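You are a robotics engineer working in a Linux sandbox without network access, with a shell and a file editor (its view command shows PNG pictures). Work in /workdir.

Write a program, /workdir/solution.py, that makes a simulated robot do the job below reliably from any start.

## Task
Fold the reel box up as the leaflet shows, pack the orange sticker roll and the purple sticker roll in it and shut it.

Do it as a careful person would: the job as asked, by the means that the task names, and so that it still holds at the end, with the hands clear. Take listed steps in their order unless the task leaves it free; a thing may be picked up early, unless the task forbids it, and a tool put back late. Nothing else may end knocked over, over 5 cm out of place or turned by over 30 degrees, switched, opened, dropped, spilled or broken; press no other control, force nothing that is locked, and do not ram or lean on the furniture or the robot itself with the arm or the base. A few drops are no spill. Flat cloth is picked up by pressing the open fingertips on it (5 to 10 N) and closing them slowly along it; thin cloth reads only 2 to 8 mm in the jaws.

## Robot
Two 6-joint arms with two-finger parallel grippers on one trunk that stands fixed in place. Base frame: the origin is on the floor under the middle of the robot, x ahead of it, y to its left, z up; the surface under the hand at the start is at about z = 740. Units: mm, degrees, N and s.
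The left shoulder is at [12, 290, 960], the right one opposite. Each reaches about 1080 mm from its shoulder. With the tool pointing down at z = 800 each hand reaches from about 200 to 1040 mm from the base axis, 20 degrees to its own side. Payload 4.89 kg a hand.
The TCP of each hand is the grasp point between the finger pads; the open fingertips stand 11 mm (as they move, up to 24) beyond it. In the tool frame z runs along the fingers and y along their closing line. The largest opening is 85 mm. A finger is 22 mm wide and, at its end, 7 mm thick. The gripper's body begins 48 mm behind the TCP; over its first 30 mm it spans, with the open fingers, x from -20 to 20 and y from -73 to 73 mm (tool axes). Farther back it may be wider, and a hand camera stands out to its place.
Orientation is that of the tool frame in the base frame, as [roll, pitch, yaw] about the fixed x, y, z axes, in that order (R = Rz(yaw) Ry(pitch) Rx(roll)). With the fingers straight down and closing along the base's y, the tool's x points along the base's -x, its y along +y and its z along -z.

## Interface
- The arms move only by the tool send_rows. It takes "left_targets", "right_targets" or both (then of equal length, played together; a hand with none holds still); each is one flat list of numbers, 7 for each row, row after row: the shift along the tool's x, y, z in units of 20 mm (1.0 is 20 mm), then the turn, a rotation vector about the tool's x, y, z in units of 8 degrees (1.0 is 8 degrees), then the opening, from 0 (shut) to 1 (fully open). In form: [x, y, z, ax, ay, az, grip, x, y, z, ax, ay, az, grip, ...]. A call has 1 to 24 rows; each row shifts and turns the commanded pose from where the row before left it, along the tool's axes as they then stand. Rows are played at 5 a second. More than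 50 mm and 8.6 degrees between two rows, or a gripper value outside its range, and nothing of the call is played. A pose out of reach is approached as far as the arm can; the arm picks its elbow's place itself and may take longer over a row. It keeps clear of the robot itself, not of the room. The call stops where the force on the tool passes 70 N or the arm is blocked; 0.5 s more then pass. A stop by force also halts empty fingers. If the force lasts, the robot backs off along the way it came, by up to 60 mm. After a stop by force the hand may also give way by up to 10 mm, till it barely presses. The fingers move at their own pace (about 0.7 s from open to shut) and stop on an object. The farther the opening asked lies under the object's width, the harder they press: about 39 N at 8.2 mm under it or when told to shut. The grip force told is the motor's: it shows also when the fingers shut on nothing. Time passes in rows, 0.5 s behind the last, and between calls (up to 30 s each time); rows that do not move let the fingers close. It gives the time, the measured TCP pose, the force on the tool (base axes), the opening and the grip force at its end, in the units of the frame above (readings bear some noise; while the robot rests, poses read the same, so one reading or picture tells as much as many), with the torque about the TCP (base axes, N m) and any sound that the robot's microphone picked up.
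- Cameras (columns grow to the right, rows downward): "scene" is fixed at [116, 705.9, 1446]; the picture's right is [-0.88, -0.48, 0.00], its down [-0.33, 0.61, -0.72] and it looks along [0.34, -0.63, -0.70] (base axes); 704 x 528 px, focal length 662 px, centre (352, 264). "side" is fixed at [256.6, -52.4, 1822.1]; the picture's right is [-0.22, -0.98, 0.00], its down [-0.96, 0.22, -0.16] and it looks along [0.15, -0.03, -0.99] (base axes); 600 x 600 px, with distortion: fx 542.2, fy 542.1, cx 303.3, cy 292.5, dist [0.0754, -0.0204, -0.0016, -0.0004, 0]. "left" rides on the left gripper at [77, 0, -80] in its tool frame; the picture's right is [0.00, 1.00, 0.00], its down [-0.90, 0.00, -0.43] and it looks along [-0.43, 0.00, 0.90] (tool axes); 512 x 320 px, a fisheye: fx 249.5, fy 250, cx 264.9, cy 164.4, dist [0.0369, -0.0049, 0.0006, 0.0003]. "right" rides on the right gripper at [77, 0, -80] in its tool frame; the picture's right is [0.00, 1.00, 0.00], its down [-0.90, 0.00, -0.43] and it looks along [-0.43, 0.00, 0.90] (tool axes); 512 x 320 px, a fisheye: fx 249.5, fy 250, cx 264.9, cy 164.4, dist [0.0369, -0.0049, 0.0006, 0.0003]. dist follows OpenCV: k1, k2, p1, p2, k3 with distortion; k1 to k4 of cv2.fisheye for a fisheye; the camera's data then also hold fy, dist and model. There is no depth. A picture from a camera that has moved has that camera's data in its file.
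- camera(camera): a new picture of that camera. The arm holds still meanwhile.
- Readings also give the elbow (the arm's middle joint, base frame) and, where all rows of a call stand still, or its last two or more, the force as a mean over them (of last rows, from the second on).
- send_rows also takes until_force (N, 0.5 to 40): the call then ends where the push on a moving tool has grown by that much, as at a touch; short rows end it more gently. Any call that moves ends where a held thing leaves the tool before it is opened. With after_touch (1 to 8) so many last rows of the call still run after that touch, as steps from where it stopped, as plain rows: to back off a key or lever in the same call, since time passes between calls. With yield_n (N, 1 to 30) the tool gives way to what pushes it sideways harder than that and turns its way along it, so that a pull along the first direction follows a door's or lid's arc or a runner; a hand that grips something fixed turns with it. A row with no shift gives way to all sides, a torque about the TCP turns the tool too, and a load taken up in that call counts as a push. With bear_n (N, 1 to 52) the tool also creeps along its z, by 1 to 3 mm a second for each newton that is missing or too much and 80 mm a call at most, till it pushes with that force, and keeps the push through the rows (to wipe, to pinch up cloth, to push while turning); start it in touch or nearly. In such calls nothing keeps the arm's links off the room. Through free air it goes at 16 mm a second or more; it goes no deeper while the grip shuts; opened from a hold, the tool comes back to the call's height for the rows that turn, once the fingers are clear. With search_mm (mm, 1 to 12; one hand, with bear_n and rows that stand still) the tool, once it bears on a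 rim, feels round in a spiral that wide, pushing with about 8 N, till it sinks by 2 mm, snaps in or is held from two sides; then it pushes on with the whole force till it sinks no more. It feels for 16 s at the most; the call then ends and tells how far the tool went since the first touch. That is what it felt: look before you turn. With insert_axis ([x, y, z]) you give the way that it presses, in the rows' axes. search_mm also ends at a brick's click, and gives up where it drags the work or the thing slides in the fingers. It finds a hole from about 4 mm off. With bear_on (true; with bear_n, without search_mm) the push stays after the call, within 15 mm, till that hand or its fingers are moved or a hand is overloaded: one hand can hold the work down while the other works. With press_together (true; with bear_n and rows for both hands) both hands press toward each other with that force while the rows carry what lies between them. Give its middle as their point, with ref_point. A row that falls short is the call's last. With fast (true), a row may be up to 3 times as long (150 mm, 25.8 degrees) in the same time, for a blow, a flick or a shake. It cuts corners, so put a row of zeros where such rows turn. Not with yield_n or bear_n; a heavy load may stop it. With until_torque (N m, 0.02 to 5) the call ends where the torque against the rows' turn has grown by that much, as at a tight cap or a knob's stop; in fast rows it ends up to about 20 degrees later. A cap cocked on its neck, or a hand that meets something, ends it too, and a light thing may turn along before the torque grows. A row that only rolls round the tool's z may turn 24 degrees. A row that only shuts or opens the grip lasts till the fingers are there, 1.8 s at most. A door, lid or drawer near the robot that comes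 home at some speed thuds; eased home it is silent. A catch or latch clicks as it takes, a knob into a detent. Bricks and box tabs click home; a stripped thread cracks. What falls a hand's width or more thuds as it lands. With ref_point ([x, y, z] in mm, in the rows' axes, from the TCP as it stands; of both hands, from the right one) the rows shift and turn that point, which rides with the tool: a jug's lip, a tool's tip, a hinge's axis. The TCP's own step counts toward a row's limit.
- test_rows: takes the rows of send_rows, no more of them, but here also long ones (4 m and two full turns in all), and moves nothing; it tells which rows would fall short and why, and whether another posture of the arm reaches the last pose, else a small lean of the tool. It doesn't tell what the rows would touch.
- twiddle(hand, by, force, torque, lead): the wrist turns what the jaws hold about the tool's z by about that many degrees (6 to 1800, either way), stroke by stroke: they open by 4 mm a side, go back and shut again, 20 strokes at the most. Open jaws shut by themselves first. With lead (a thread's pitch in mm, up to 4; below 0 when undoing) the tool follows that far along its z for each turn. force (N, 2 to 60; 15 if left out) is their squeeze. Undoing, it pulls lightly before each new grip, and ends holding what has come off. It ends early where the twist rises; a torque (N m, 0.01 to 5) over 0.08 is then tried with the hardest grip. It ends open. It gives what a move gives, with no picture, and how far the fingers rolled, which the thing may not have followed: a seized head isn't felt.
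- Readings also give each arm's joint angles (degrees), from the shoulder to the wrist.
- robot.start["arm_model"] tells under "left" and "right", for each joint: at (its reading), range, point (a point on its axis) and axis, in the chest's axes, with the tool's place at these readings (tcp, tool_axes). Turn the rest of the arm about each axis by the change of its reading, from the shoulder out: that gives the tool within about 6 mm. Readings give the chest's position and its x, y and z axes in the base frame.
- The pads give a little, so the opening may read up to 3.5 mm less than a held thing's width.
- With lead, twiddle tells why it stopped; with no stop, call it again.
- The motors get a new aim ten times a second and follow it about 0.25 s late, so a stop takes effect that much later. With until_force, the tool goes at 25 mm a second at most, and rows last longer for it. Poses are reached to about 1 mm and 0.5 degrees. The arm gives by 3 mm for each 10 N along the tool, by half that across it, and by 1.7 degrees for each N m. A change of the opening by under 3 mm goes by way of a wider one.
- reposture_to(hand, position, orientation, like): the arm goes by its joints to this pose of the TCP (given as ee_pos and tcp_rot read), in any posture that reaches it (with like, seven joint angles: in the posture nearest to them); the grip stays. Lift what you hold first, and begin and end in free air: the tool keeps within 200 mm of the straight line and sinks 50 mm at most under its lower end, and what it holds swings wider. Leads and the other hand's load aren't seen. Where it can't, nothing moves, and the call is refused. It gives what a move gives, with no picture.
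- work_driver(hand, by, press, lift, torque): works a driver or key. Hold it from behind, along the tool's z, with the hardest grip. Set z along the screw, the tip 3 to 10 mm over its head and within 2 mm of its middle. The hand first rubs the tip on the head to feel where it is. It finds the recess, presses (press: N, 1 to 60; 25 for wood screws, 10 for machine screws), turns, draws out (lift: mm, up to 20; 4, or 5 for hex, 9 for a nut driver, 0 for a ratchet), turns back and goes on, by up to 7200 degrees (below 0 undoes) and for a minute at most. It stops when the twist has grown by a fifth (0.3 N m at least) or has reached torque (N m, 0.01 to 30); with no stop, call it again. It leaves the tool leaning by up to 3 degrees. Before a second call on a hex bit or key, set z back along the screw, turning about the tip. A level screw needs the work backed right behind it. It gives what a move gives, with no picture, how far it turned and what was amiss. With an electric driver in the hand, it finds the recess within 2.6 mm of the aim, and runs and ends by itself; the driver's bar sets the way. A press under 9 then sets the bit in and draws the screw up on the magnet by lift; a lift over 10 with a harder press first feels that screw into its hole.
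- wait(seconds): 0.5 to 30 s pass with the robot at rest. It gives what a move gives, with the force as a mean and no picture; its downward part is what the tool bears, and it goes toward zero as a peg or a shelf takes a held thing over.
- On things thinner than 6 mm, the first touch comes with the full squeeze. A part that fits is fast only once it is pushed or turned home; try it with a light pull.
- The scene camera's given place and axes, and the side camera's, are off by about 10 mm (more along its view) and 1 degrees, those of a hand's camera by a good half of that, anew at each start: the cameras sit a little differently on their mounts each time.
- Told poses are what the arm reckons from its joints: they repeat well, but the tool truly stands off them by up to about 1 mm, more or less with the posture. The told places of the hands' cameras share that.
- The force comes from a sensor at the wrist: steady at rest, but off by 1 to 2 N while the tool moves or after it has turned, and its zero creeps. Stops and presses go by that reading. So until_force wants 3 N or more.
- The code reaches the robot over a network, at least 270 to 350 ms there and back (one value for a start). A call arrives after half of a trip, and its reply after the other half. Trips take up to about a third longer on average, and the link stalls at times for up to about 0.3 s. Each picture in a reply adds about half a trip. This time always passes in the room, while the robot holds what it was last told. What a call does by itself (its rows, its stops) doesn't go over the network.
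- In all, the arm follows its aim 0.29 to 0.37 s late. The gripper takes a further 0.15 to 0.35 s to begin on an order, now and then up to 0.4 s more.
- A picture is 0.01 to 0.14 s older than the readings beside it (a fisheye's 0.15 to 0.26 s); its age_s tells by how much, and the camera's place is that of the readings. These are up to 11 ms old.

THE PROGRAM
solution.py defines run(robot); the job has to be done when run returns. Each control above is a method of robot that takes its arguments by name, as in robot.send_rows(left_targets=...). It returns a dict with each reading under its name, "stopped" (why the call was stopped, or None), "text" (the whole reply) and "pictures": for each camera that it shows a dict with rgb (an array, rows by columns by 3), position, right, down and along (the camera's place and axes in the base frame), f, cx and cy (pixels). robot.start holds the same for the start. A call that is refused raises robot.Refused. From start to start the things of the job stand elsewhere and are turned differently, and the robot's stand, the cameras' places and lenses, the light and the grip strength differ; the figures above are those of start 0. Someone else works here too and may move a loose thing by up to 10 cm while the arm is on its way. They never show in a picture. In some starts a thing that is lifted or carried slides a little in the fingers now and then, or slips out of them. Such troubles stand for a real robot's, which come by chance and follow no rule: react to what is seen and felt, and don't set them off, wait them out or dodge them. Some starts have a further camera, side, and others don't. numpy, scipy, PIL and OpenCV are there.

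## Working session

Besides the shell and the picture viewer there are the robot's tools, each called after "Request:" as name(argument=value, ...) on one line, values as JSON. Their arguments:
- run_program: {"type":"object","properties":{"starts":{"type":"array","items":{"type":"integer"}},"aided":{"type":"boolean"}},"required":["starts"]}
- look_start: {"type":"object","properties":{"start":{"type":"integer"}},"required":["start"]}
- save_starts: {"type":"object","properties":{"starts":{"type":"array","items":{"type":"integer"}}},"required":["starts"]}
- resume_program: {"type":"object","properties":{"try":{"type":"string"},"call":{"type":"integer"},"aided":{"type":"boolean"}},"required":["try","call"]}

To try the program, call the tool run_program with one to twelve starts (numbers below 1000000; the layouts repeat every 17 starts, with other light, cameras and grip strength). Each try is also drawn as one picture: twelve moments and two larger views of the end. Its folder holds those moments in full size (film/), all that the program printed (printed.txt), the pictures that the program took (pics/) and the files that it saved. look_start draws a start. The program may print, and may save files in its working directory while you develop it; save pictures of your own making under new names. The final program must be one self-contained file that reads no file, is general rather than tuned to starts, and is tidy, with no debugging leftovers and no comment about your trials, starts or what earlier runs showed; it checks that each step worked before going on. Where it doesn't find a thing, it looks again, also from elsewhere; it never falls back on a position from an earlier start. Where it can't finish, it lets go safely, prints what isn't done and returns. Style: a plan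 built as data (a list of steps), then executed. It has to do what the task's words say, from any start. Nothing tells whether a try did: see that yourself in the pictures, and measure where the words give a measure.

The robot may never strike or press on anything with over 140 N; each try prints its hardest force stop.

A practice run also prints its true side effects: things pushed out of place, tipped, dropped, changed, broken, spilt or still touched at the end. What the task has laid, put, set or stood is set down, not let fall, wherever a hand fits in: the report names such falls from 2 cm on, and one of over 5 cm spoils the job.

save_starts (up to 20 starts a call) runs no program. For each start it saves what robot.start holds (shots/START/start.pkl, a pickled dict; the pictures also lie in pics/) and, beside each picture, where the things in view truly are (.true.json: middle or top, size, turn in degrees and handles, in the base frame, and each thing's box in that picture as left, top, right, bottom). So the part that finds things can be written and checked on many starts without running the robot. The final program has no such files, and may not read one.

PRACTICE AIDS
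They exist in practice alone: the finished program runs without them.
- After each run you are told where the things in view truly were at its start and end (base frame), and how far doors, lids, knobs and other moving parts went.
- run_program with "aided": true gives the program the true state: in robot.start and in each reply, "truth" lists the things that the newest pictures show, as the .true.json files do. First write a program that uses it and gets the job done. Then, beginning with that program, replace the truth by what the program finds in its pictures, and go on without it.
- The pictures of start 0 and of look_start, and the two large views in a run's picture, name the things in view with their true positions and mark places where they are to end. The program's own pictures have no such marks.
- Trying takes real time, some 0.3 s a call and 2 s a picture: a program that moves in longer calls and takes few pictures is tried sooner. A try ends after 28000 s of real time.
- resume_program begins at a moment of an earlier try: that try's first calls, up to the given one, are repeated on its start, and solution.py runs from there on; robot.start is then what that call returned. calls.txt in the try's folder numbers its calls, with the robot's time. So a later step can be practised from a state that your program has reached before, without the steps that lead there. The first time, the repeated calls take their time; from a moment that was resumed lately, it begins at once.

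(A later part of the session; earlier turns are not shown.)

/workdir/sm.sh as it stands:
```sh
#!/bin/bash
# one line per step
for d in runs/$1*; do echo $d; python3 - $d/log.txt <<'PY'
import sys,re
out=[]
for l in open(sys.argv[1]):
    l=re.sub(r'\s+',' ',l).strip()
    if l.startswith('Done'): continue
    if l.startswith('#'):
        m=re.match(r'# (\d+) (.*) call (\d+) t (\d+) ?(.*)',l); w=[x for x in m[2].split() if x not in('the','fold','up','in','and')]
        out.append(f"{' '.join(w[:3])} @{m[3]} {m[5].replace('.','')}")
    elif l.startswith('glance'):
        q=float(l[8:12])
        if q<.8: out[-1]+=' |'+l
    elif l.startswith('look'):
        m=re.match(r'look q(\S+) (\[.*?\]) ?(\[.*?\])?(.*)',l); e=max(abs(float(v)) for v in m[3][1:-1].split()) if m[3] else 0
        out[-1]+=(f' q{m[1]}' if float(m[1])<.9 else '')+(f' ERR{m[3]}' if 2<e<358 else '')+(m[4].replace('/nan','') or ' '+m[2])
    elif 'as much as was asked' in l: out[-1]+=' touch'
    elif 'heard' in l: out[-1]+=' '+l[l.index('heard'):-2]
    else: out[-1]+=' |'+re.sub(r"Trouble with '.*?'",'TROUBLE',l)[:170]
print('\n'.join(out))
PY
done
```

```bash
cd /workdir; ./sm.sh 046
```

```text
runs/046_start10
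find blank rolls @0 
far side @20 [50] fs=96/95 ffe=-43/-43 fbe=-43/-43
near side @44 [39] ns=95/95 nfe=-42/-42 nbe=-43/-42
far back ear @69 [70] fbe=88/89 fs=88/87
near back ear @82 [4] nbe=88/91 ns=85/84
far front ear @95 [-81] |slide lid 75 [395. 136.1 26.1] -> [405. 136.1 -18.9] [403. 136.3 -18.9] ffe=90/92 fs=87/86
near front ear @123 [31] nfe=91/96 ns=84/84
set far side @136 [77] fs=92/92
set near side @147 [87] ns=92/92
lift front strip @158 [76] fw=17/18
front wall @180 [68] fw=50/51 wt=31/41 iw=14/2
roll inner wall @193 [97] heard: click, click fw=91/89 wt=91/87 iw=90/92
far wing @211 [7] fw=97/97 l=0/0
near wing @234 [18] nw=95/96 l=0/0
flap @260 [89] f=57/60 l=0/0
raise back wall @283 [29] bw=39/38 l=-2/-0 f=43/50
pack orange roll @300  touch [411.7 138.4 -19.8]
pack purple roll @321  touch [411.9 138.7 -19.7]
shut lid @342 [89] bw=88/88 l=87/94 f=66/85 |The box is folded, packed and shut.
runs/046_start12
find blank rolls @0 
far side @21 [1] fs=95/94 ffe=-40/-41 fbe=-41/-41
near side @47 [50] ns=96/95 nfe=-44/-43 nbe=-44/-44
far front ear @73 [52] ffe=87/91 fs=87/86
near front ear @86 [68] nfe=90/92 ns=86/85
near back ear @99 [42] nbe=84/92 ns=87/87
far back ear @112 [-24] |slide lid 76 [437.1 134.3 -17.5] -> [437.1 174.3 -12.5] [438.3 173.3 -12. ] fbe=88/92 fs=87/86
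set far side @140 [19] fs=92/92
set near side @151 [117] ns=91/90
lift front strip @162 [101] fw=22/21
front wall @182 [49] fw=52/51 wt=29/41 iw=12/2
roll inner wall @195 [121] heard: click, click fw=88/89 wt=90/84 iw=90/95
far wing @213 [55] fw=96/96 l=0/0
near wing @237 [20] nw=94/95 l=0/0
flap @264 [124] f=59/59 l=0/0
raise back wall @288 [31] bw=39/38 l=-0/-0 f=42/50
pack orange roll @305  touch [444.7 176.2 -12.8]
pack purple roll @326  touch [444.7 176.2 -12.8]
shut lid @347 [139] bw=87/88 l=88/93 f=90/87 |The box is folded, packed and shut.
runs/046_start2
find blank rolls @0 
far side @21 [43] fs=95/95 ffe=-41/-41 fbe=-41/-41
near side @47 [50] ns=95/94 nfe=-40/-41 nbe=-41/-41
near front ear @74 [57] nfe=89/93 ns=85/84
far back ear @87 [79] fbe=86/89 fs=86/86
near back ear @100 [79] nbe=87/91 ns=87/86
far front ear @113 [-18] |slide lid 76 [646. 144.3 30. ] -> [666. 124.3 15. ] [666.1 124.5 15.1] ffe=89/91 fs=86/86
set far side @141 [39] fs=92/92
set near side @152 [129] ns=91/91
lift front strip @163 [101] fw=23/23
front wall @183 [40] fw=50/51 wt=29/40 iw=16/2
roll inner wall @196 [136] heard: click, click fw=89/89 wt=91/87 iw=90/92
far wing @214 [46] fw=95/96 l=0/0
near wing @238 [21] nw=94/94 l=0/0
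flap @265 [51] f=56/58 l=0/0
raise back wall @289 [32] bw=38/38 l=-0/0 f=44/48
pack orange roll @306  touch [673.1 125.2 14. ]
pack purple roll @327  touch [673.1 125. 14. ]
shut lid @348 [138] bw=88/87 l=87/93 f=90/86 |The box is folded, packed and shut.
runs/046_start5
find blank rolls @0 
far side @20 [32] |TEXT 37 61.4 ['left hand out of reach, approached as far as the arm can: row 20 (row 20: the arm would meet the other arm; short by 6.0 mm and 0.0 degrees)', 'the left fo |TEXT 38 72.2 ['the left forearm leant on something, up to 13 N'] |TEXT 39 74.7 ['the left forearm leant on something, up to 7 N'] fs=85/84 ffe=-0/-0 fbe=-1/-0
near side @46 [13] ns=95/95 nfe=-41/-41 nbe=-42/-41
far front ear @72 [37] ffe=91/88 fs=78/78
near front ear @85 [68] nfe=90/92 ns=86/85
far back ear @98 [49] fbe=88/88 fs=80/79
near back ear @111 [108] nbe=90/92 ns=87/86
set far side @124 [100] fs=85/84
set near side @135 [109] ns=92/92
lift front strip @146 [68] fw=22/22
front wall @168 [74] fw=50/51 wt=31/40 iw=13/2
roll inner wall @181 [149] |TEXT 189 401.4 ['stopped in row 7 (right hand): the held thing left the tool; the commanded pose is now the measured one'] heard: click, click fw=90/89 wt=91/83 iw=90/96
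far wing @200 [-12] |slide lid 77 [704.4 162.7 -43. ] -> [704.4 92.7 -28. ] [704.6 92.4 -28.3] fw=95/96 l=0/0
near wing @239 [23] nw=95/95 l=0/0
flap @264 [15] f=58/59 l=1/0
raise back wall @288 [39] bw=37/38 l=-0/-0 f=43/49
pack orange roll @305  touch [706.5 93.1 -28.3]
pack purple roll @326  touch [706.5 93.4 -28.4]
shut lid @347 [8] bw=89/89 l=87/91 f=87/88 |The box is folded, packed and shut.
```

```bash
cd /workdir && ls && wc -l src/* && cat src/a_core.py src/b_box.py
```

```text
__pycache__
build.py
cams.py
dev
geo.py
lg.sh
mk.sh
mont.py
pics
rect.py
runs
shots
sm.sh
solution.py
src
start0
  199 src/a_core.py
  100 src/b_box.py
  157 src/c_see.py
   97 src/d_room.py
  257 src/e_job.py
  250 src/f_skills.py
  130 src/g_pack.py
  107 src/h_plan.py
 1297 total
"""Fold the reel box from its flat blank, pack two sticker rolls in it and shut it.

Lengths are in mm, angles in degrees, forces in N.  The box frame has its origin on
the table under the middle of the base panel: x points to the side away from the
robot, y toward the lid and z up.  The lid hand is the one on the lid's side, the
front hand the other.
"""
import re
from collections import Counter, namedtuple
from contextlib import suppress

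import cv2
import numpy as np
from scipy.optimize import least_squares
from scipy.spatial.transform import Rotation

TABLE = 740.0
HANDS = ("left", "right")
SHOULDER = {"left": np.array([60.0, 420.0]), "right": np.array([60.0, -420.0])}
SHOULDER_Z, UPPER_ARM, FOREARM, WRIST = 927.0, 457.0, 503.0, 266.0
NEAREST, FARTHEST = 275.0, 929.0
DOWN, TO_ROBOT, TO_LID, TO_FRONT = (0, 0, -1), (-1, 0, 0), (0, 1, 0), (0, -1, 0)
FULL = 85.0
ROW_UNITS = np.array([20, 20, 20, 8, 8, 8])
Pose = namedtuple("Pose", "place axes opening")


class Trouble(Exception):
    """A step has not gone as planned."""


def cs(angle):
    return np.cos(np.radians(angle)), np.sin(np.radians(angle))


def unit(vector):
    return np.asarray(vector, float) / np.linalg.norm(vector)


def turn(axis, angle):
    return Rotation.from_rotvec(unit(axis) * np.radians(angle)).as_matrix()


def tip_reach(opening):
    """How far the fingertips stand beyond the TCP at this opening."""
    return np.sqrt(57.5 ** 2 - (opening / 2 - 5.7) ** 2) - 33


def tool_pose(tip, along=DOWN, camera_side=TO_ROBOT, opening=0.0):
    """The pose that puts the middle between the fingertips at tip (base frame)."""
    z = unit(along)
    x = unit(camera_side - z * np.dot(camera_side, z))
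    return Pose(np.asarray(tip, float) - z * tip_reach(opening),
                np.column_stack([x, np.cross(z, x), z]), opening)


def tip_of(pose):
    return pose.place + pose.axes[:, 2] * tip_reach(pose.opening)


def change(start, end):
    """The shift and the turn from one pose to another, in the axes of the first."""
    return np.concatenate([(end.place - start.place) @ start.axes,
                           Rotation.from_matrix(start.axes.T @ end.axes).as_rotvec(degrees=True)])


def between(start, end, share):
    spin = Rotation.from_rotvec(share * change(start, end)[3:], degrees=True).as_matrix()
    return Pose(start.place + share * (end.place - start.place), start.axes @ spin, end.opening)


def reach_margin(hand, tips, along=DOWN):
    """How far inside the arm's reach these fingertip places lie, for a tool along that way."""
    wrist = tips - WRIST * np.asarray(along)
    radius = np.linalg.norm(wrist[..., :2] - SHOULDER[hand], axis=-1)
    rise = wrist[..., 2] - SHOULDER_Z
    return np.minimum.reduce([radius - NEAREST, FARTHEST - np.hypot(radius, rise), wrist[..., 0] - 200])


def arm_line(hand, tips, along):
    """Points along the hand and the forearm, for each of many fingertip places."""
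    wrist = tips - WRIST * along
    span = wrist - (*SHOULDER[hand], SHOULDER_Z)
    length = np.linalg.norm(span, axis=1, keepdims=True)
    out = span / length
    up = (0, 0, 1) - out * out[:, 2:]
    cos = np.minimum((FOREARM ** 2 - UPPER_ARM ** 2 + length ** 2) / (2 * length * FOREARM), 1)
    to_elbow = up / np.linalg.norm(up, axis=1, keepdims=True) * np.sqrt(1 - cos ** 2) - out * cos
    return np.array([wrist + along * 60] + [wrist + to_elbow * k for k in range(0, 301, 60)])


def within_reach(hand, tip):
    """The place nearest to tip, at its height, that the hand reaches with ease."""
    out = tip[:2] - SHOULDER[hand]
    farthest = np.sqrt((FARTHEST - 25) ** 2 - (tip[2] + WRIST - SHOULDER_Z) ** 2)
    x, y = SHOULDER[hand] + unit(out) * np.clip(np.linalg.norm(out), NEAREST + 25, farthest)
    return np.array([max(x, 260), y, tip[2]])


# ------------------------------------------------------------------------- arms

class Arms:
    """Plays absolute poses as the robot's relative rows and keeps its readings."""

    def __init__(self, robot):
        self.robot = robot
        self.reading = robot.start
        self.clicks = 0
        self.aim = {hand: self.measured(hand, min(self.width(hand), FULL)) for hand in HANDS}

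    def measured(self, hand, opening):
        axes = Rotation.from_euler("xyz", self.reading[hand + "_tcp_rot"], degrees=True)
        return Pose(np.array(self.reading[hand + "_ee_pos"], float), axes.as_matrix(), opening)

    def width(self, hand):
        return self.reading[hand + "_grip_width"]

    def holds(self, hand):
        return self.width(hand) > 1.5 and self.reading[hand + "_grasp_force"] > 5

    def force(self, hand):
        return np.array(self.reading[hand + "_force"], float)

    def tip(self, hand):
        return tip_of(self.measured(hand, self.width(hand)))

    def adopt(self, hand, share=1.0):
        """Count further rows from where the hand is measured to be, wholly or in part."""
        self.aim[hand] = between(self.aim[hand], self.measured(hand, self.aim[hand].opening), share)

    def shifted(self, hand, shift=(0, 0, 0), opening=None):
        aim = self.aim[hand]
        return Pose(aim.place + shift, aim.axes, aim.opening if opening is None else opening)

    def wait(self, seconds):
        self.reading = self.robot.wait(seconds=seconds)

    def picture(self, camera):
        return self.robot.camera(camera=camera)["pictures"][camera]

    def stations(self, paths, step, swing):
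        """The hands' poses, row by row, on their way through the paths in time with each other."""
        stations, last = [], self.aim
        for i in range(max(map(len, paths.values()))):
            goal = {hand: path[min(i, len(path) - 1)] for hand, path in paths.items()}
            sizes = [np.linalg.norm(np.reshape(change(last[hand], goal[hand]), (2, 3)), axis=1) / (step, swing)
                     for hand in paths]
            count = max(int(np.ceil(np.max(sizes) - 1e-6)), 1)
            stations += [{hand: between(last[hand], goal[hand], k / count) for hand in paths}
                         for k in range(1, count + 1)]
            last = goal
        return stations

    def move(self, paths, step=40, swing=8, **options):
        """Play the paths; tell whether a touch that was asked for has ended them."""
        stations = self.stations(paths, step, swing)
        while stations:
            batch, targets = stations[:24], {}
            for hand in paths:
                poses = [self.aim[hand]] + [station[hand] for station in batch]
                targets[hand + "_targets"] = [
                    float(value) for start, end in zip(poses, poses[1:])
                    for value in (*change(start, end) / ROW_UNITS, end.opening / FULL)]
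            self.reading = self.robot.send_rows(**targets, **options)
            self.clicks += self.reading["text"].count("click")
            why = self.reading["stopped"]
            if not why:
                self.aim.update(batch[-1])
                stations = stations[24:]
                continue
            row = re.search(r"row (\d+)", why)
            done = min(int(row[1]), len(batch)) - 1 if row else 0
            reached = {**self.aim, **batch[done]}
            self.aim = {hand: self.measured(hand, reached[hand].opening) for hand in HANDS}
            if "left the tool" in why and any(hand + " hand" in why and reached[hand].opening > 10 for hand in paths):
                stations = self.stations({hand: [station[hand] for station in stations[done:]] for hand in paths},
                                         step, swing)
            elif "as was asked" in why:
                return True
            else:
                raise Trouble(why)
        return False

    def travel(self, paths):
        """Move through free air and come to rest; tell whether the hands have arrived."""
        for _ in range(3):
            self.move(paths)
            self.wait(0.5)
            astray = {hand: path[-1:] for hand, path in paths.items() if self.astray(hand)}
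            for hand in paths:
                self.adopt(hand, 1.0 if hand in astray else 0.5)
            if not astray:
                return True
            paths = astray
        return False

    def astray(self, hand):
        miss = change(self.aim[hand], self.measured(hand, 0))
        return np.linalg.norm(miss[:3]) > 3 or np.linalg.norm(miss[3:]) > 1.7


# -------------------------------------------------------------------------- box

Panel = namedtuple("Panel", "parent crease out outline")
HALF_CARD = 1.5
SIDE_X, EAR_Y, WING_X = 74.1, 75.7, 69.5
FRONT_Y, BACK_Y, LID_Y, FLAP_Y = -79.2, 79.0, 127.0, 275.0
WALL, LID, WING, FLAP = 48.0, FLAP_Y - LID_Y, 39.9, 39.7
WALL_TOP_Y = -75.7


def blank_panels():
    """The flat blank: each panel's parent, a point of its crease, its way out and its outline."""
    def whole(*half):
        return [*half, *((-x, y) for x, y in reversed(half))]

    panels = {
        "base": Panel(None, (0, 0), (0, 1), whole((SIDE_X, FRONT_Y), (SIDE_X, BACK_Y))),
        "front wall": Panel("base", (0, FRONT_Y), (0, -1), whole((74, FRONT_Y), (74, -127.2))),
        "wall top": Panel("front wall", (0, -127.2), (0, -1), whole((71, -127.2), (71, -134.1))),
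        "inner wall": Panel("wall top", (0, -134.1), (0, -1), whole(
            (71, -134.1), (68.5, -180), (56, -180), (55, -182.9), (25, -182.9), (24, -180))),
        "back wall": Panel("base", (0, BACK_Y), (0, 1), whole((74, BACK_Y), (74, LID_Y))),
        "lid": Panel("back wall", (0, LID_Y), (0, 1), whole((70.9, LID_Y), (70.9, FLAP_Y))),
        "flap": Panel("lid", (0, FLAP_Y), (0, 1), whole((65, FLAP_Y), (53, FLAP_Y + FLAP))),
    }
    halves = {
        "side": ("base", (SIDE_X, 0), (1, 0),
                 [(SIDE_X, -EAR_Y), (122, -EAR_Y), (122, EAR_Y), (SIDE_X, EAR_Y)]),
        "front ear": ("{} side", (98, -EAR_Y), (0, -1),
                      [(75.7, -EAR_Y), (120.1, -EAR_Y), (120.1, -118), (109.2, -135.7), (75.7, -135.7)]),
        "back ear": ("{} side", (98, EAR_Y), (0, 1),
                     [(75.7, EAR_Y), (120.1, EAR_Y), (120.1, 113), (109.2, 130.9), (75.7, 130.9)]),
        "wing": ("lid", (WING_X, 210), (1, 0),
                 [(WING_X, 132), (92, 144.5), (109.4, 177), (109.4, 253.5), (WING_X, 268)]),
    }
    for side, sign in (("far", 1), ("near", -1)):
        for name, (parent, *points, outline) in halves.items():
            crease, out, *outline = [(sign * x, y) for x, y in points + outline]
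            panels[f"{side} {name}"] = Panel(parent.format(side), crease, out, outline)
    return panels


def rim_samples(outline, spacing=6):
    """Points along an outline in the card's middle plane, and the way it runs at each."""
    corners = np.column_stack([outline, np.full(len(outline), HALF_CARD)])
    points, ways = [], []
    for start, end in zip(corners, np.roll(corners, -1, axis=0)):
        count = int(np.ceil(np.linalg.norm(end - start) / spacing))
        points += [start + (end - start) * k / count for k in range(count)]
        ways += [np.zeros(3)] + [unit(end - start)] * (count - 1)
    return np.array(points), np.array(ways)


PANELS = blank_panels()
RIMS = {name: rim_samples(panel.outline) for name, panel in PANELS.items()}
RIM_ENDS = np.cumsum([len(points) for points, _ in RIMS.values()])[:-1]


class Box:
    """Where the box lies (x, y, yaw) and how far each of its creases is folded."""

    def __init__(self, place, folds=None):
        self.place = np.array(place, float)
        self.folds = {**dict.fromkeys(PANELS, 0.0), **(folds or {})}
        self.mirror = 1 if cs(self.place[2])[0] >= 0 else -1
        self.origin = np.array([*self.place[:2], TABLE])
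        self.axes = turn((0, 0, 1), self.place[2]) * (self.mirror, 1, 1)
        self.hands = dict(zip(("lid", "front"), HANDS[::self.mirror]))

    def at(self, place):
        return Box(place, self.folds)

    def folded(self, folds):
        return Box(self.place, {**self.folds, **folds})

    def point(self, local):
        return self.origin + np.asarray(local, float) @ self.axes.T

    def local(self, point):
        return (point - self.origin) @ self.axes

    def tool(self, tip, along=DOWN, camera_side=TO_ROBOT, opening=0.0):
        return tool_pose(self.point(tip), self.axes @ along, self.axes @ camera_side, opening)

    def rim(self):
        """The edge samples of all panels, their directions and their panels' normals."""
        frames, points, ways, normals = {None: (self.axes, self.origin)}, [], [], []
        for name, panel in PANELS.items():
            axes, origin = frames[panel.parent]
            if self.folds[name]:
                fold = turn((panel.out[1], -panel.out[0], 0), self.folds[name])
                crease = np.array([*panel.crease, HALF_CARD])
                axes, origin = axes @ fold, origin + axes @ (crease - fold @ crease)
            frames[name] = axes, origin
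            points.append(origin + RIMS[name][0] @ axes.T)
            ways.append(RIMS[name][1] @ axes.T)
            normals.append(np.broadcast_to(axes[:, 2], ways[-1].shape))
        return np.vstack(points), np.vstack(ways), np.vstack(normals)
```

```bash
cd /workdir && cat src/c_see.py src/d_room.py
```

```text
# ----------------------------------------------------------------------- seeing

class Camera:
    """What is learnt about a hand's camera: its colour cast and how it sits on its mount."""

    def __init__(self):
        self.table_tint = None
        self.mount = np.zeros(6)


def greenest_tint(tints):
    """The tint round which the greenest pixels cluster."""
    pale = tints.sum(axis=1)
    tint = np.median(tints[pale <= np.percentile(pale, 8)], axis=0)
    for _ in range(3):
        tint = np.median(tints[np.linalg.norm(tints - tint, axis=1) < 0.08], axis=0)
    return tint


class View:
    """A picture of a hand's camera, with its pixels sorted by colour."""

    def __init__(self, picture, camera):
        self.camera, self.picture = camera, picture
        rgb = cv2.GaussianBlur(picture["rgb"].astype(np.float32), (0, 0), 0.8) + 4
        tint = np.log(rgb[..., ::2] / rgb[..., 1:2])
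        lit = rgb.max(axis=2) > 38
        if camera.table_tint is None:
            camera.table_tint = greenest_tint(tint[lit])
        red, blue = np.moveaxis(tint - camera.table_tint, 2, 0)
        red = np.where(rgb[..., 0] > 253, np.maximum(red, 0.6), red)
        self.table = lit & (red < 0.12) & (blue < 0.15) & (red + blue < 0.2)
        self.rolls = {"orange": lit & (red > 0.55) & (blue < -0.36),
                      "purple": lit & (red > 0.35) & (blue > 0.4)}
        self.card = lit & (red > 0.26) & (blue < -0.02) & ~self.rolls["orange"]
        self.evidence = self.card.astype(np.float32) - self.table
        self.warmth = rgb[..., 0] - rgb[..., 1] * np.float32(np.exp(camera.table_tint[0] + 0.19))

    def project(self, points):
        shot, mount = self.picture, self.camera.mount
        axes = np.column_stack([shot["right"], shot["down"], shot["along"]])
        seen = ((points - np.asarray(shot["position"])) @ axes - mount[:3]) \
            @ Rotation.from_rotvec(mount[3:], degrees=True).as_matrix()
        radius = np.hypot(seen[..., 0], seen[..., 1]) + 1e-9
        angle = np.minimum(np.arctan2(radius, seen[..., 2]), 1.6)
        scale = angle * np.polyval([*shot["dist"][::-1], 1], angle ** 2) / radius
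        return seen[..., :2] * scale[..., None] * (shot["f"], shot["fy"]) + (shot["cx"], shot["cy"])

    def silhouette(self, rim_points):
        mask = np.zeros(self.card.shape, np.uint8)
        for outline in np.split(np.int32(self.project(rim_points) * 8), RIM_ENDS):
            cv2.fillPoly(mask, [outline], 1, shift=3)
        return mask

    def edges(self, box, reach):
        """Pair the box's outline against the table with edges seen within reach pixels.

        Gives the samples' indices, the card faces they lie on, the outward directions,
        the pixels seen, and how many samples the picture speaks against.
        """
        points, ways, normals = box.rim()
        mask, centre = self.silhouette(points), self.project(points)
        across = (self.project(points + ways) - centre)[:, ::-1] * (1, -1)
        index = np.tile(np.flatnonzero(np.linalg.norm(across, axis=1) > 0.2), 2)
        out = across[index] / np.linalg.norm(across[index], axis=1)[:, None]
        out[len(index) // 2:] *= -1
        thickness = self.project(points + normals * HALF_CARD)[index] - centre[index]
        face = np.sign(np.sum(thickness * out, axis=1))[:, None]
        start = centre[index] + face * thickness

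        def profile(image, steps):
            return sample(image, start[:, None] + out[:, None] * np.reshape(steps, (1, -1, 1)))

        outline = profile(mask.astype(np.float32), [1.8, 3, 5]).max(axis=1) < 0.3
        index, face, out, start = index[outline], face[outline], out[outline], start[outline]
        steps = np.arange(-reach - 4, reach + 5)
        kind, warmth = profile(self.evidence, steps), profile(self.warmth, steps)
        slope = warmth[:, 2:-4] - warmth[:, 4:-2]
        valid = (kind[:, 1:-7] + kind[:, :-8] > 1) & (kind[:, 7:-1] + kind[:, 8:] < -1)
        best = np.argmax(valid * slope[:, 1:-1] / (1 + (steps[4:-4] / reach) ** 2), axis=1)
        before, peak, after = (slope[np.arange(len(best)), best + k] for k in range(3))
        found = valid[np.arange(len(best)), best] & (2 * peak > before + after)
        offset = best - reach + np.clip(
            (after - before) / np.maximum(4 * peak - 2 * before - 2 * after, 1e-3), -1, 1)
        against = (kind[:, reach] < -0.5) | (kind[:, -reach - 1] > 0.5)
        seen = start + out * offset[:, None]
        return index[found], face[found], out[found], seen[found], int(against.sum())


def sample(image, pixels):
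    if not pixels.size:
        return np.zeros(pixels.shape[:-1])
    return cv2.remap(image, pixels.astype(np.float32), None, cv2.INTER_LINEAR)


def overlap(views, box):
    """Card pixels less table pixels within the box's silhouette."""
    points = box.rim()[0]
    return sum(np.vdot(view.silhouette(points), view.evidence) for view in views)


def climb(score, start, steps, rounds=4):
    """Pattern search for the highest score, with steps that halve."""
    best, top = np.array(start, float), score(start)
    for step in np.outer(0.5 ** np.arange(rounds), steps):
        for _ in range(12):
            tries = best + np.vstack([np.diag(step), -np.diag(step)])
            scores = [score(values) for values in tries]
            if max(scores) <= top:
                break
            best, top = tries[np.argmax(scores)], max(scores)
    return best, top


def fit_edges(views, box, creases=(), cameras=(), reaches=(10, 5, 3), trust=20.0):
    """Fit the box's place, the given creases and the given cameras' mounts to the edges seen.

    Gives the box and the share of its outline that agrees with the pictures.
    """
    prior = np.concatenate([box.place, [box.folds[name] for name in creases],
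                            np.zeros(6 * len(cameras))])
    spread = np.concatenate([[trust, trust, trust / 2], np.full(len(creases), 15),
                             np.tile([5, 5, 5, 0.6, 0.6, 0.6], len(cameras))])
    values = np.concatenate([prior[:3 + len(creases)], *(camera.mount for camera in cameras)])

    def apply(guess):
        for camera, mount in zip(cameras, guess[3 + len(creases):].reshape(-1, 6)):
            camera.mount = mount
        return box.at(guess[:3]).folded(dict(zip(creases, guess[3:])))

    def misses(guess):
        points, _, normals = apply(guess).rim()
        return np.concatenate([
            np.sum((view.project(points[index] + face * normals[index] * HALF_CARD) - seen) * out, axis=1)
            for view, (index, face, out, seen, _) in zip(views, pairs)])

    def cost(guess):
        miss = misses(guess) / (reach / 4)
        return np.concatenate([np.sign(miss) * np.sqrt(np.log1p(miss ** 2)) / 2, (guess - prior) / spread])

    for reach in reaches:
        pairs = [view.edges(apply(values), reach) for view in views]
        values = least_squares(cost, values, x_scale=spread, max_nfev=25).x
    agreeing = np.sum(np.abs(misses(values)) < 1.6)
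    return apply(values), agreeing / (agreeing + sum(pair[-1] for pair in pairs) + 5)


def measure(views, box, creases):
    """Find how far the given creases are folded, starting from what the box expects."""
    box, _ = fit_edges(views, box)
    for name in [*creases, *creases[:-1]]:
        trials = {box.folded({name: box.folds[name] + angle}): abs(angle) for angle in range(-120, 61, 6)}
        box = max(trials, key=lambda trial: overlap(views, trial) - 0.6 * trials[trial]
                  - 300 * max(TABLE - trial.rim()[0][:, 2].min(), 0))
    return fit_edges(views, box, creases, reaches=(7, 4, 3))


# -------------------------------------------------------------------------- room

CELL, CORNER = 3.0, np.array([100.0, -800.0])
GRID = np.stack([*np.meshgrid(np.arange(CORNER[0], 1300, CELL), np.arange(CORNER[1], 1000, CELL),
                              indexing="ij"), np.full((400, 600), TABLE)], axis=-1)
TABLE_THICKNESS, ROLL_RADIUS, ROLL_HEIGHT = 30.0, 27.0, 20.0


def disc(radius):
    return cv2.getStructuringElement(cv2.MORPH_ELLIPSE, (2 * round(radius / CELL) + 1,) * 2)


def on_grid(mask, pixels):
    return np.uint8(sample(mask.astype(np.float32), pixels) > 0.5)


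def blobs(mask):
    """The outer contours of a mask's patches, the largest first."""
    contours, _ = cv2.findContours(mask, cv2.RETR_EXTERNAL, cv2.CHAIN_APPROX_NONE)
    return sorted(contours, key=cv2.contourArea, reverse=True)


def middle(contour):
    moments = cv2.moments(contour)
    return CORNER + CELL * np.array([moments["m01"], moments["m10"]]) / moments["m00"]


def distance_to(mask):
    return cv2.distanceTransform(np.uint8(mask == 0), cv2.DIST_L2, 5) * CELL


def look_up(field, points):
    cell = np.int32(np.round((points[..., :2] - CORNER) / CELL))
    return field[np.clip(cell[..., 0], 0, field.shape[0] - 1), np.clip(cell[..., 1], 0, field.shape[1] - 1)]


class Room:
    """A map of the table top: how far each place is from its edge and from what stands on it."""

    def __init__(self, views):
        bare, solid, card, rolls = np.zeros((4, *GRID.shape[:2]), np.uint8)
        for view in views:
            pixels = view.project(GRID)
            green = cv2.morphologyEx(on_grid(view.table, pixels), cv2.MORPH_OPEN, disc(6))
            bare |= green
            solid |= green & on_grid(view.table, view.project(GRID - (0, 0, TABLE_THICKNESS)))
            card |= on_grid(view.card, pixels)
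            rolls |= on_grid(view.rolls["orange"] | view.rolls["purple"], pixels)
        patches = [patch for patch in blobs(solid) if cv2.contourArea(patch) * CELL ** 2 > 10000]
        if not patches:
            raise Trouble("the table is not in sight")
        self.top = cv2.fillConvexPoly(np.zeros_like(bare), cv2.convexHull(np.vstack(patches)), 1)
        self.card = cv2.morphologyEx(card & self.top & (1 - bare), cv2.MORPH_OPEN, disc(20))
        self.unknown = self.top & (1 - bare) & (1 - cv2.dilate(rolls, disc(15)))
        self.inside = distance_to(1 - self.top) - distance_to(self.top)
        self.clear = None

    def mark_obstacles(self, box):
        """Whatever hides the table, apart from the box and the rolls, is an obstacle."""
        covered = np.zeros_like(self.top)
        for outline in np.split((box.rim()[0][:, 1::-1] - CORNER[::-1]) / CELL, RIM_ENDS):
            cv2.fillPoly(covered, [np.int32(outline)], 1)
        hidden = self.unknown & (1 - cv2.dilate(covered, disc(9)))
        self.clear = distance_to(cv2.morphologyEx(hidden, cv2.MORPH_OPEN, disc(15)))


def find_roll(views, colour, room):
    """The middle of the roll of that colour, from the view that shows it best, or None."""
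    found = []
    for view in views:
        mask = on_grid(view.rolls[colour], view.project(GRID + (0, 0, ROLL_HEIGHT / 2)))
        for blob in blobs(cv2.morphologyEx(mask, cv2.MORPH_CLOSE, disc(6)))[:6]:
            hull = cv2.convexHull(blob)
            size = np.sqrt(cv2.contourArea(hull) / np.pi) * CELL
            roundness = size / (cv2.minEnclosingCircle(hull)[1] * CELL)
            if 0.75 < size / ROLL_RADIUS < 1.4 and roundness > 0.7 and look_up(room.inside, middle(hull)) > 0:
                found.append((roundness, middle(hull)))
    return max(found, key=lambda entry: entry[0])[1] if found else None


def find_box(views, box, room):
    """The place at which the box, folded as it is, best covers the card that is seen."""
    patches = blobs(room.card)
    if not patches:
        raise Trouble("no card is in sight")
    centre = box.at((0, 0, 0)).rim()[0].mean(axis=0)

    def placed(values):
        return box.at((*(values[:2] - (turn((0, 0, 1), values[2]) @ centre)[:2]), values[2]))

    def score(values):
        return overlap(views, placed(values))

    starts = sorted(((*middle(patches[0]), yaw) for yaw in range(-180, 180, 15)), key=score)[-6:]
    return placed(max((climb(score, start, (24, 24, 8)) for start in starts), key=lambda found: found[1])[0])
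```

```bash
cd /workdir && cat src/e_job.py src/h_plan.py
```

```text
# --------------------------------------------------------------------------- job

Stance = namedtuple("Stance", "role tip along camera_side opening", defaults=(DOWN, TO_ROBOT, 0.0))
Step = namedtuple("Step", "stage name act details ways folds", defaults=((), (), {}))
SIGN = {"far": 1, "near": -1}
OTHER = {"lid": "front", "front": "lid"}
OWN_SIDE = {"lid": TO_LID, "front": TO_FRONT}
OVERVIEW = {"lid": (0, 200, 280), "front": (0, -100, 280)}
SURVEYS = [[(650, 260, -160), (360, 260, -160)], [(560, 450, 0), (450, 50, -330)]]
SURVEY_HEIGHT, HOVER = 380, 90


def hover_over(height):
    return max(height + 20, HOVER)


def spread_over(places, mirror, local):
    """Where a direction of the box frame points for each of many places of the box."""
    cos, sin = cs(places[:, 2])
    x, y, z = mirror * local[0], local[1], local[2]
    return np.column_stack([cos * x - sin * y, sin * x + cos * y, np.full(len(places), z)])


def points_over(places, mirror, local):
    return spread_over(places, mirror, local) + places * (1, 1, 0) + (0, 0, TABLE)


class Job:
    """What is known of the table, the box and the rolls, and the moves that all steps share."""

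    def __init__(self, robot):
        self.arms = Arms(robot)
        self.cameras = {hand: Camera() for hand in HANDS}
        self.box, self.room = Box((0, 0, 0)), None
        self.rolls, self.packed, self.tried = {}, [], Counter()

    def views(self, hands=HANDS):
        return [View(self.arms.picture(hand), self.cameras[hand]) for hand in hands]

    def move(self, step=40, swing=8, **paths):
        """Play paths that are given by the hands' roles."""
        self.arms.move({self.box.hands[role]: path for role, path in paths.items()}, step, swing)

    def force(self, role):
        return self.arms.force(self.box.hands[role]) @ self.box.axes

    def rise(self, height, hands=HANDS):
        lifts = {hand: TABLE + height - tip_of(self.arms.aim[hand])[2] for hand in hands}
        paths = {hand: [self.arms.shifted(hand, (0, 0, lift))] for hand, lift in lifts.items() if lift > 5}
        if paths:
            self.arms.move(paths)

    # looking

    def survey(self, rows):
        """Pictures of the whole table from high above."""
        self.rise(SURVEY_HEIGHT - 80)
        views = []
        for x, *ys in rows:
            self.arms.travel({hand: [tool_pose((x, y, TABLE + SURVEY_HEIGHT), opening=FULL)]
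                              for hand, y in zip(HANDS, ys)})
            views += self.views()
        return views

    def overview(self, camera_side=None):
        """Pictures of the box from above its two ends."""
        self.arms.travel({
            hand: [tool_pose(within_reach(hand, self.box.point(OVERVIEW[role])), DOWN,
                             self.box.axes @ OWN_SIDE[role] if camera_side is None else camera_side, FULL)]
            for role, hand in self.box.hands.items()})
        return self.views()

    def note_rolls(self, views):
        """Take down where the rolls in these pictures lie; tell which they are."""
        found = {colour: find_roll(views, colour, self.room) for colour in views[0].rolls}
        found = {colour: spot for colour, spot in found.items() if spot is not None}
        self.rolls.update(found)
        return found

    def look(self, expected=None):
        """Find the box afresh; measure the creases for which a new angle is expected."""
        expected = expected or {}
        for search in (None, None, *SURVEYS):
            if search:
                views = self.survey(search)
                self.box = find_box(views, self.box, Room(views))
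            views = self.overview()
            box, agreement = measure(views, self.box.folded(expected), list(expected))
            if agreement < 0.93 and expected:
                box, agreement = max((box, agreement), measure(views, self.box, list(expected)),
                                     key=lambda fit: fit[1])
            if agreement > 0.75:
                self.box = box
                self.note_rolls(views)
                return
            self.box = self.box.at(climb(lambda place: overlap(views, box.at(place)),
                                         self.box.place, (32, 32, 8), rounds=5)[0])
        raise Trouble("the box does not look as it should")

    def glance(self, role):
        """Make sure from close by that the box still lies where it was seen."""
        views = self.views([self.box.hands[role]])
        box, agreement = fit_edges(views, self.box, trust=5)
        if agreement < 0.6:
            box = box.at(climb(lambda place: overlap(views, box.at(place)), box.place, (24, 24, 6))[0])
        if np.linalg.norm((box.place - self.box.place) * (1, 1, 2)) > 7:
            raise Trouble("the box has moved")

    # making room

    def roll_gap(self, points):
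        gaps = [np.linalg.norm(points[..., :2] - spot, axis=-1) - ROLL_RADIUS
                for colour, spot in self.rolls.items() if colour not in self.packed]
        return np.minimum.reduce([np.full(points.shape[:-1], 999.0), *gaps])

    def placed(self, places, stance):
        """A stance's hand, and its fingertip and direction for each of many places of the box."""
        return (self.box.hands[stance.role], points_over(places, self.box.mirror, stance.tip),
                spread_over(places, self.box.mirror, unit(stance.along)))

    def stance_margin(self, places, stance):
        """How much room and reach a stance has to spare, for each of many places of the box."""
        (hand, tips, along), height = self.placed(places, stance), stance.tip[2]
        margins = [reach_margin(hand, tips, along) - 12,
                   reach_margin(hand, tips + (0, 0, hover_over(height) - height), along) - 12,
                   look_up(self.room.clear, tips) - 50]
        if height < 35:
            margins.append(self.roll_gap(tips) - 16)
        if height < 5:
            margins.append(look_up(self.room.inside, tips))
        return np.minimum.reduce(margins)

    def way_margin(self, places, way):
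        """The least margin of a way's stances and of the gap between the two arms."""
        holder = arm_line(*self.placed(places, way[1]))
        gaps = [np.linalg.norm(arm_line(*self.placed(places, stance))[:, None] - holder, axis=-1).min(axis=(0, 1))
                for stance in (way[0], *way[2:])]
        return np.minimum.reduce([self.stance_margin(places, stance) for stance in way] + [np.min(gaps, axis=0) - 112])

    def margin(self, step, places=None):
        places = self.box.place[None] if places is None else places
        return np.maximum.reduce([self.way_margin(places, way) for way in step.ways])

    def box_gap(self, places):
        """How far the box keeps from rolls and obstacles over all these places."""
        rim = self.box.local(self.box.rim()[0])[::3]
        points = np.array([self.box.at(place).point(rim) for place in places])
        return np.minimum(self.roll_gap(points), look_up(self.room.clear, points)).min()

    def handles(self):
        """The stances in which a hand can pinch a side that stands up."""
        return [Stance(role, (sign * (SIDE_X + 30 * cos), 0, 30), (-sign * cos, 0, -sin), OWN_SIDE[role], 26)
                for side, sign in SIGN.items() if self.box.folds[f"{side} side"] > 75
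                for cos, sin in [cs(self.box.folds[f"{side} side"])] for role in OTHER]

    def best_move(self, steps):
        """The handle and the place, with a free way to it, at which most steps ahead have room."""
        places = self.box.place + np.mgrid[-240:241:10, -240:241:10, -45:46:5].reshape(3, -1).T
        places = places[(self.box.mirror * cs(places[:, 2])[0] > 0.4) & (look_up(self.room.inside, places) > 90)]
        handles = [handle for handle in self.handles() if self.stance_margin(self.box.place[None], handle) > -8]
        if not handles:
            return None, self.box.place
        grips = np.array([self.stance_margin(places, handle) for handle in handles])
        margins = np.minimum.accumulate([self.margin(step, places) for step in steps if step.ways])
        effort = np.linalg.norm((places - self.box.place) * (1, 1, 3), axis=1)
        merit = (np.clip(margins + 4, 0, 16).sum(axis=0) + 4 * np.minimum(margins[0], 12) - effort / 30
                 + 20 * np.minimum(grips.max(axis=0), 0))
        least_gap = min(self.box_gap([self.box.place]) - 2, 12)
        for i in np.argsort(-merit)[:4000]:
            if self.box_gap([places[i]]) >= least_gap and \
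                    self.box_gap(np.linspace(self.box.place, places[i], 9)) >= least_gap:
                return handles[np.argmax(np.minimum(grips[:, i], 30))], places[i]
        return None, self.box.place

    def make_room(self, steps):
        """Move the box to a better place if the next step has no room where it lies."""
        for _ in range(3):
            here = self.margin(steps[0])
            if here >= 0:
                return
            handle, place = self.best_move(steps)
            if handle is None or self.margin(steps[0], place[None]) < here + 3:
                return
            self.slide(handle, place)

    def slide(self, handle, place):
        """Pinch a side and draw the box along the table."""
        def poses(places, opening):
            return {handle.role: [self.box.at(spot).tool(*handle[1:4], opening) for spot in places]}

        self.stand_aside(OTHER[handle.role], (self.box.place[1], place[1]))
        self.take_stances([handle])
        self.move(**poses([self.box.place] * 5, 0))
        self.move(12, 3, **poses(np.linspace(self.box.place, place, 5), 0))
        self.box = self.box.at(place)
        self.move(**poses([place] * 5, handle.opening))
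        self.rise(HOVER)
        self.look()

    def stand_aside(self, role, busy_ys):
        hand = self.box.hands[role]
        y = max(busy_ys) + 300 if hand == "left" else max(min(busy_ys) - 300, -430)
        self.arms.travel({hand: [tool_pose(within_reach(hand, np.array([480, y, TABLE + 320])), opening=FULL)]})

    # beginning and ending a step

    def take_stances(self, stances):
        """Hover, check on the box, then lower the hands, feeling for anything in their way."""
        def poses(height):
            return {self.box.hands[role]: [self.box.tool((x, y, height(z)), *rest)]
                    for role, (x, y, z), *rest in stances}

        if not self.arms.travel(poses(hover_over)):
            raise Trouble("a hand cannot reach its place")
        self.glance(stances[0].role)
        if self.arms.move(poses(lambda z: z + 20), until_force=8):
            raise Trouble("something lies under a hand")
        self.arms.move(poses(lambda z: z), step=6)

    def bear_down(self, role, force):
        """Make a hand that presses on the box do so with about this force."""
        hand = self.box.hands[role]
        sunk = self.arms.tip(hand)[2] - tip_of(self.arms.aim[hand])[2]
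        lift = np.clip(sunk * (1 - force / max(self.arms.force(hand)[2], 10)), -10, 10)
        self.move(6, **{role: [self.arms.shifted(hand, (0, 0, lift))]})

    def perform(self, steps):
        """Do the first of these steps and check the folds that it is to make."""
        step = steps[0]
        if not step.ways:
            return step.act(self, *step.details)
        self.make_room(steps)
        way = max(step.ways, key=lambda way: min(self.way_margin(self.box.place[None], way)[0], 25)
                  - 10 * self.tried[way])
        self.tried[way] += 1
        self.take_stances(way[:2])
        step.act(self, way[0], *step.details)
        self.rise(HOVER)
        self.look({name: expected for name, (_, expected, _) in step.folds.items()})
        for name, (least, _, most) in step.folds.items():
            if not least <= self.box.folds[name] <= most:
                raise Trouble(f"the {name} stands at {self.box.folds[name]:.0f} degrees")

    def let_go(self):
        """Set down whatever a hand carries, open the fingers a little and lift the hands clear."""
        for hand in HANDS:
            width = self.arms.width(hand)
            if self.arms.holds(hand):
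                if width > ROLL_RADIUS:
                    drop = self.arms.tip(hand)[2] - TABLE
                    self.arms.move({hand: [self.arms.shifted(hand, (0, 0, -drop))]}, step=3, until_force=4)
                self.arms.move({hand: [self.arms.shifted(hand, opening=min(width + 15, FULL))] * 4})
        for _ in range(3):
            with suppress(Trouble):
                return self.rise(SURVEY_HEIGHT - 120)


# -------------------------------------------------------------------------- plan

TOUCH = 3.0


def holding(role, x, y, z=-10, lean_x=0.0, camera_side=None):
    """Shut fingers that press the box down, the hand leaning to its own side."""
    return Stance(role, (x, y, z), (lean_x, -0.45 * OWN_SIDE[role][1], -1), camera_side or OWN_SIDE[role])


def steadying(role):
    """Open fingers that press down the flat end of the blank on the hand's own side."""
    way = OWN_SIDE[role][1]
    return Stance(role, (0, 220 if role == "lid" else -155, -7), (0, -0.3 * way, -1), OWN_SIDE[role], FULL)


def side_step(side):
    sign = SIGN[side]
    ways = [(Stance(role, (137 * sign, 0, TOUCH)), holding(OTHER[role], -40 * sign, 0, -10, 0.2 * sign, TO_ROBOT),
             Stance(role, (45 * sign, 0, 36))) for role in ("front", "lid")]
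    ears = {f"{side} {end} ear": (-80, -35, 30) for end in ("front", "back")}
    return Step("sides", f"fold up the {side} side", fold_up, (f"{side} side", 167, 10), ways,
                {f"{side} side": (80, 91, 110), **ears})


def ear_step(side, end):
    way = 1 if end == "back" else -1
    ways = [(Stance(role, (126 * SIGN[side], 116 * way, 25)), steadying(OTHER[role]),
             Stance(role, ear_spot(side, way, 20))) for role in (("lid", "front") if way > 0 else ("front",))]
    return Step("ears", f"fold in the {side} {end} ear", fold_ear, (side, way), ways,
                {f"{side} {end} ear": (70, 90, 140), f"{side} side": (60, 86, 110)})


def square_step(side):
    ways = [(Stance(role, (112 * SIGN[side], 0, 35)), steadying(OTHER[role])) for role in ("front", "lid")]
    return Step("squaring", f"set the {side} side upright", square_side, (side,), ways, {f"{side} side": (84, 91, 105)})


def wing_step(side):
    sign = SIGN[side]
    way = (Stance("lid", (124 * sign, 210, TOUCH)), holding("front", -25 * sign, 160),
           Stance("lid", (50 * sign, 210, 36)))
    return Step("wings", f"fold up the {side} wing", fold_up, (f"{side} wing", 164, 8), [way],
                {f"{side} wing": (85, 93, 115), "lid": (-10, 4, 30)})


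PLAN = [
    Step("survey", "find the blank and the rolls", find_things),
    side_step("far"),
    side_step("near"),
    ear_step("far", "front"),
    ear_step("near", "front"),
    ear_step("far", "back"),
    ear_step("near", "back"),
    square_step("far"),
    square_step("near"),
    Step("front strip", "lift the front strip off the table", lift_front, (),
         [(Stance("front", (89 * sign, -121, TOUCH)), holding("lid", 0, -15)) for sign in (1, -1)],
         {"front wall": (14, 22, 95)}),
    Step("front wall", "fold up the front wall", raise_front, (),
         [(Stance("front", (0, -198, 5), DOWN, TO_FRONT), holding("lid", 0, 30))],
         {"front wall": (35, 52, 95), "wall top": (10, 40, 100), "inner wall": (-25, 5, 60)}),
    Step("inner wall", "roll the inner wall over and click its tabs in", roll_over, (),
         [(Stance("front", *astride(-210, 65, 20)), holding("lid", 0, 30))],
         {"front wall": (82, 90, 100), "wall top": (60, 90, 130), "inner wall": (60, 90, 130)}),
    wing_step("far"),
    wing_step("near"),
    Step("flap", "fold up the flap", fold_up, ("flap", 105, 2),
         [(Stance("lid", (0, 329.5, TOUCH), DOWN, TO_LID), holding("front", 0, 180))],
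         {"flap": (42, 57, 80), "lid": (-10, 5, 30)}),
    Step("back wall", "raise the back wall", raise_back, (),
         [(Stance("lid", *at_flap(4, 65, 40, 110)), holding("front", 0, 10, -7),
           Stance("lid", *at_flap(88, 125, 0)))],
         {"back wall": (20, 38, 70), "lid": (-15, 10, 35), "flap": (15, 46, 90)}),
    Step("orange", "pack the orange roll", pack, ("orange",)),
    Step("purple", "pack the purple roll", pack, ("purple",)),
    Step("lid", "shut the lid", shut, (),
         [(Stance("lid", (0, 330, 200), (0, -0.5, -0.87), TO_LID),
           Stance("front", (0, -76.5, 40), (0, 0.35, -1), TO_FRONT), Stance("lid", *behind_lid(50, 130, 45, 47, 40)))],
         {"back wall": (80, 89, 100), "lid": (82, 93, 105), "flap": (0, 87, 180)}),
]
ATTEMPTS = 5


def run(robot):
    """Work through the plan; of the steps of one stage, those that have room go first."""
    job, steps = Job(robot), list(PLAN)
    while steps:
        stage = steps[0].stage
        steps.sort(key=lambda step: -min(job.margin(step)[0], 0) if step.stage == stage and step.ways
                   else 0 if step.stage == stage else np.inf)
        for attempt in range(ATTEMPTS):
            try:
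                if attempt and job.room and job.room.clear is not None:
                    job.look({name: job.box.folds[name] for name in steps[0].folds})
                job.perform(steps)
                print("Done:", steps.pop(0).name)
                break
            except (Trouble, robot.Refused) as trouble:
                print(f"Trouble with '{steps[0].name}': {trouble}")
                job.let_go()
        else:
            print("Not done:", "; ".join(step.name for step in steps))
            return
    print("The box is folded, packed and shut.")
```

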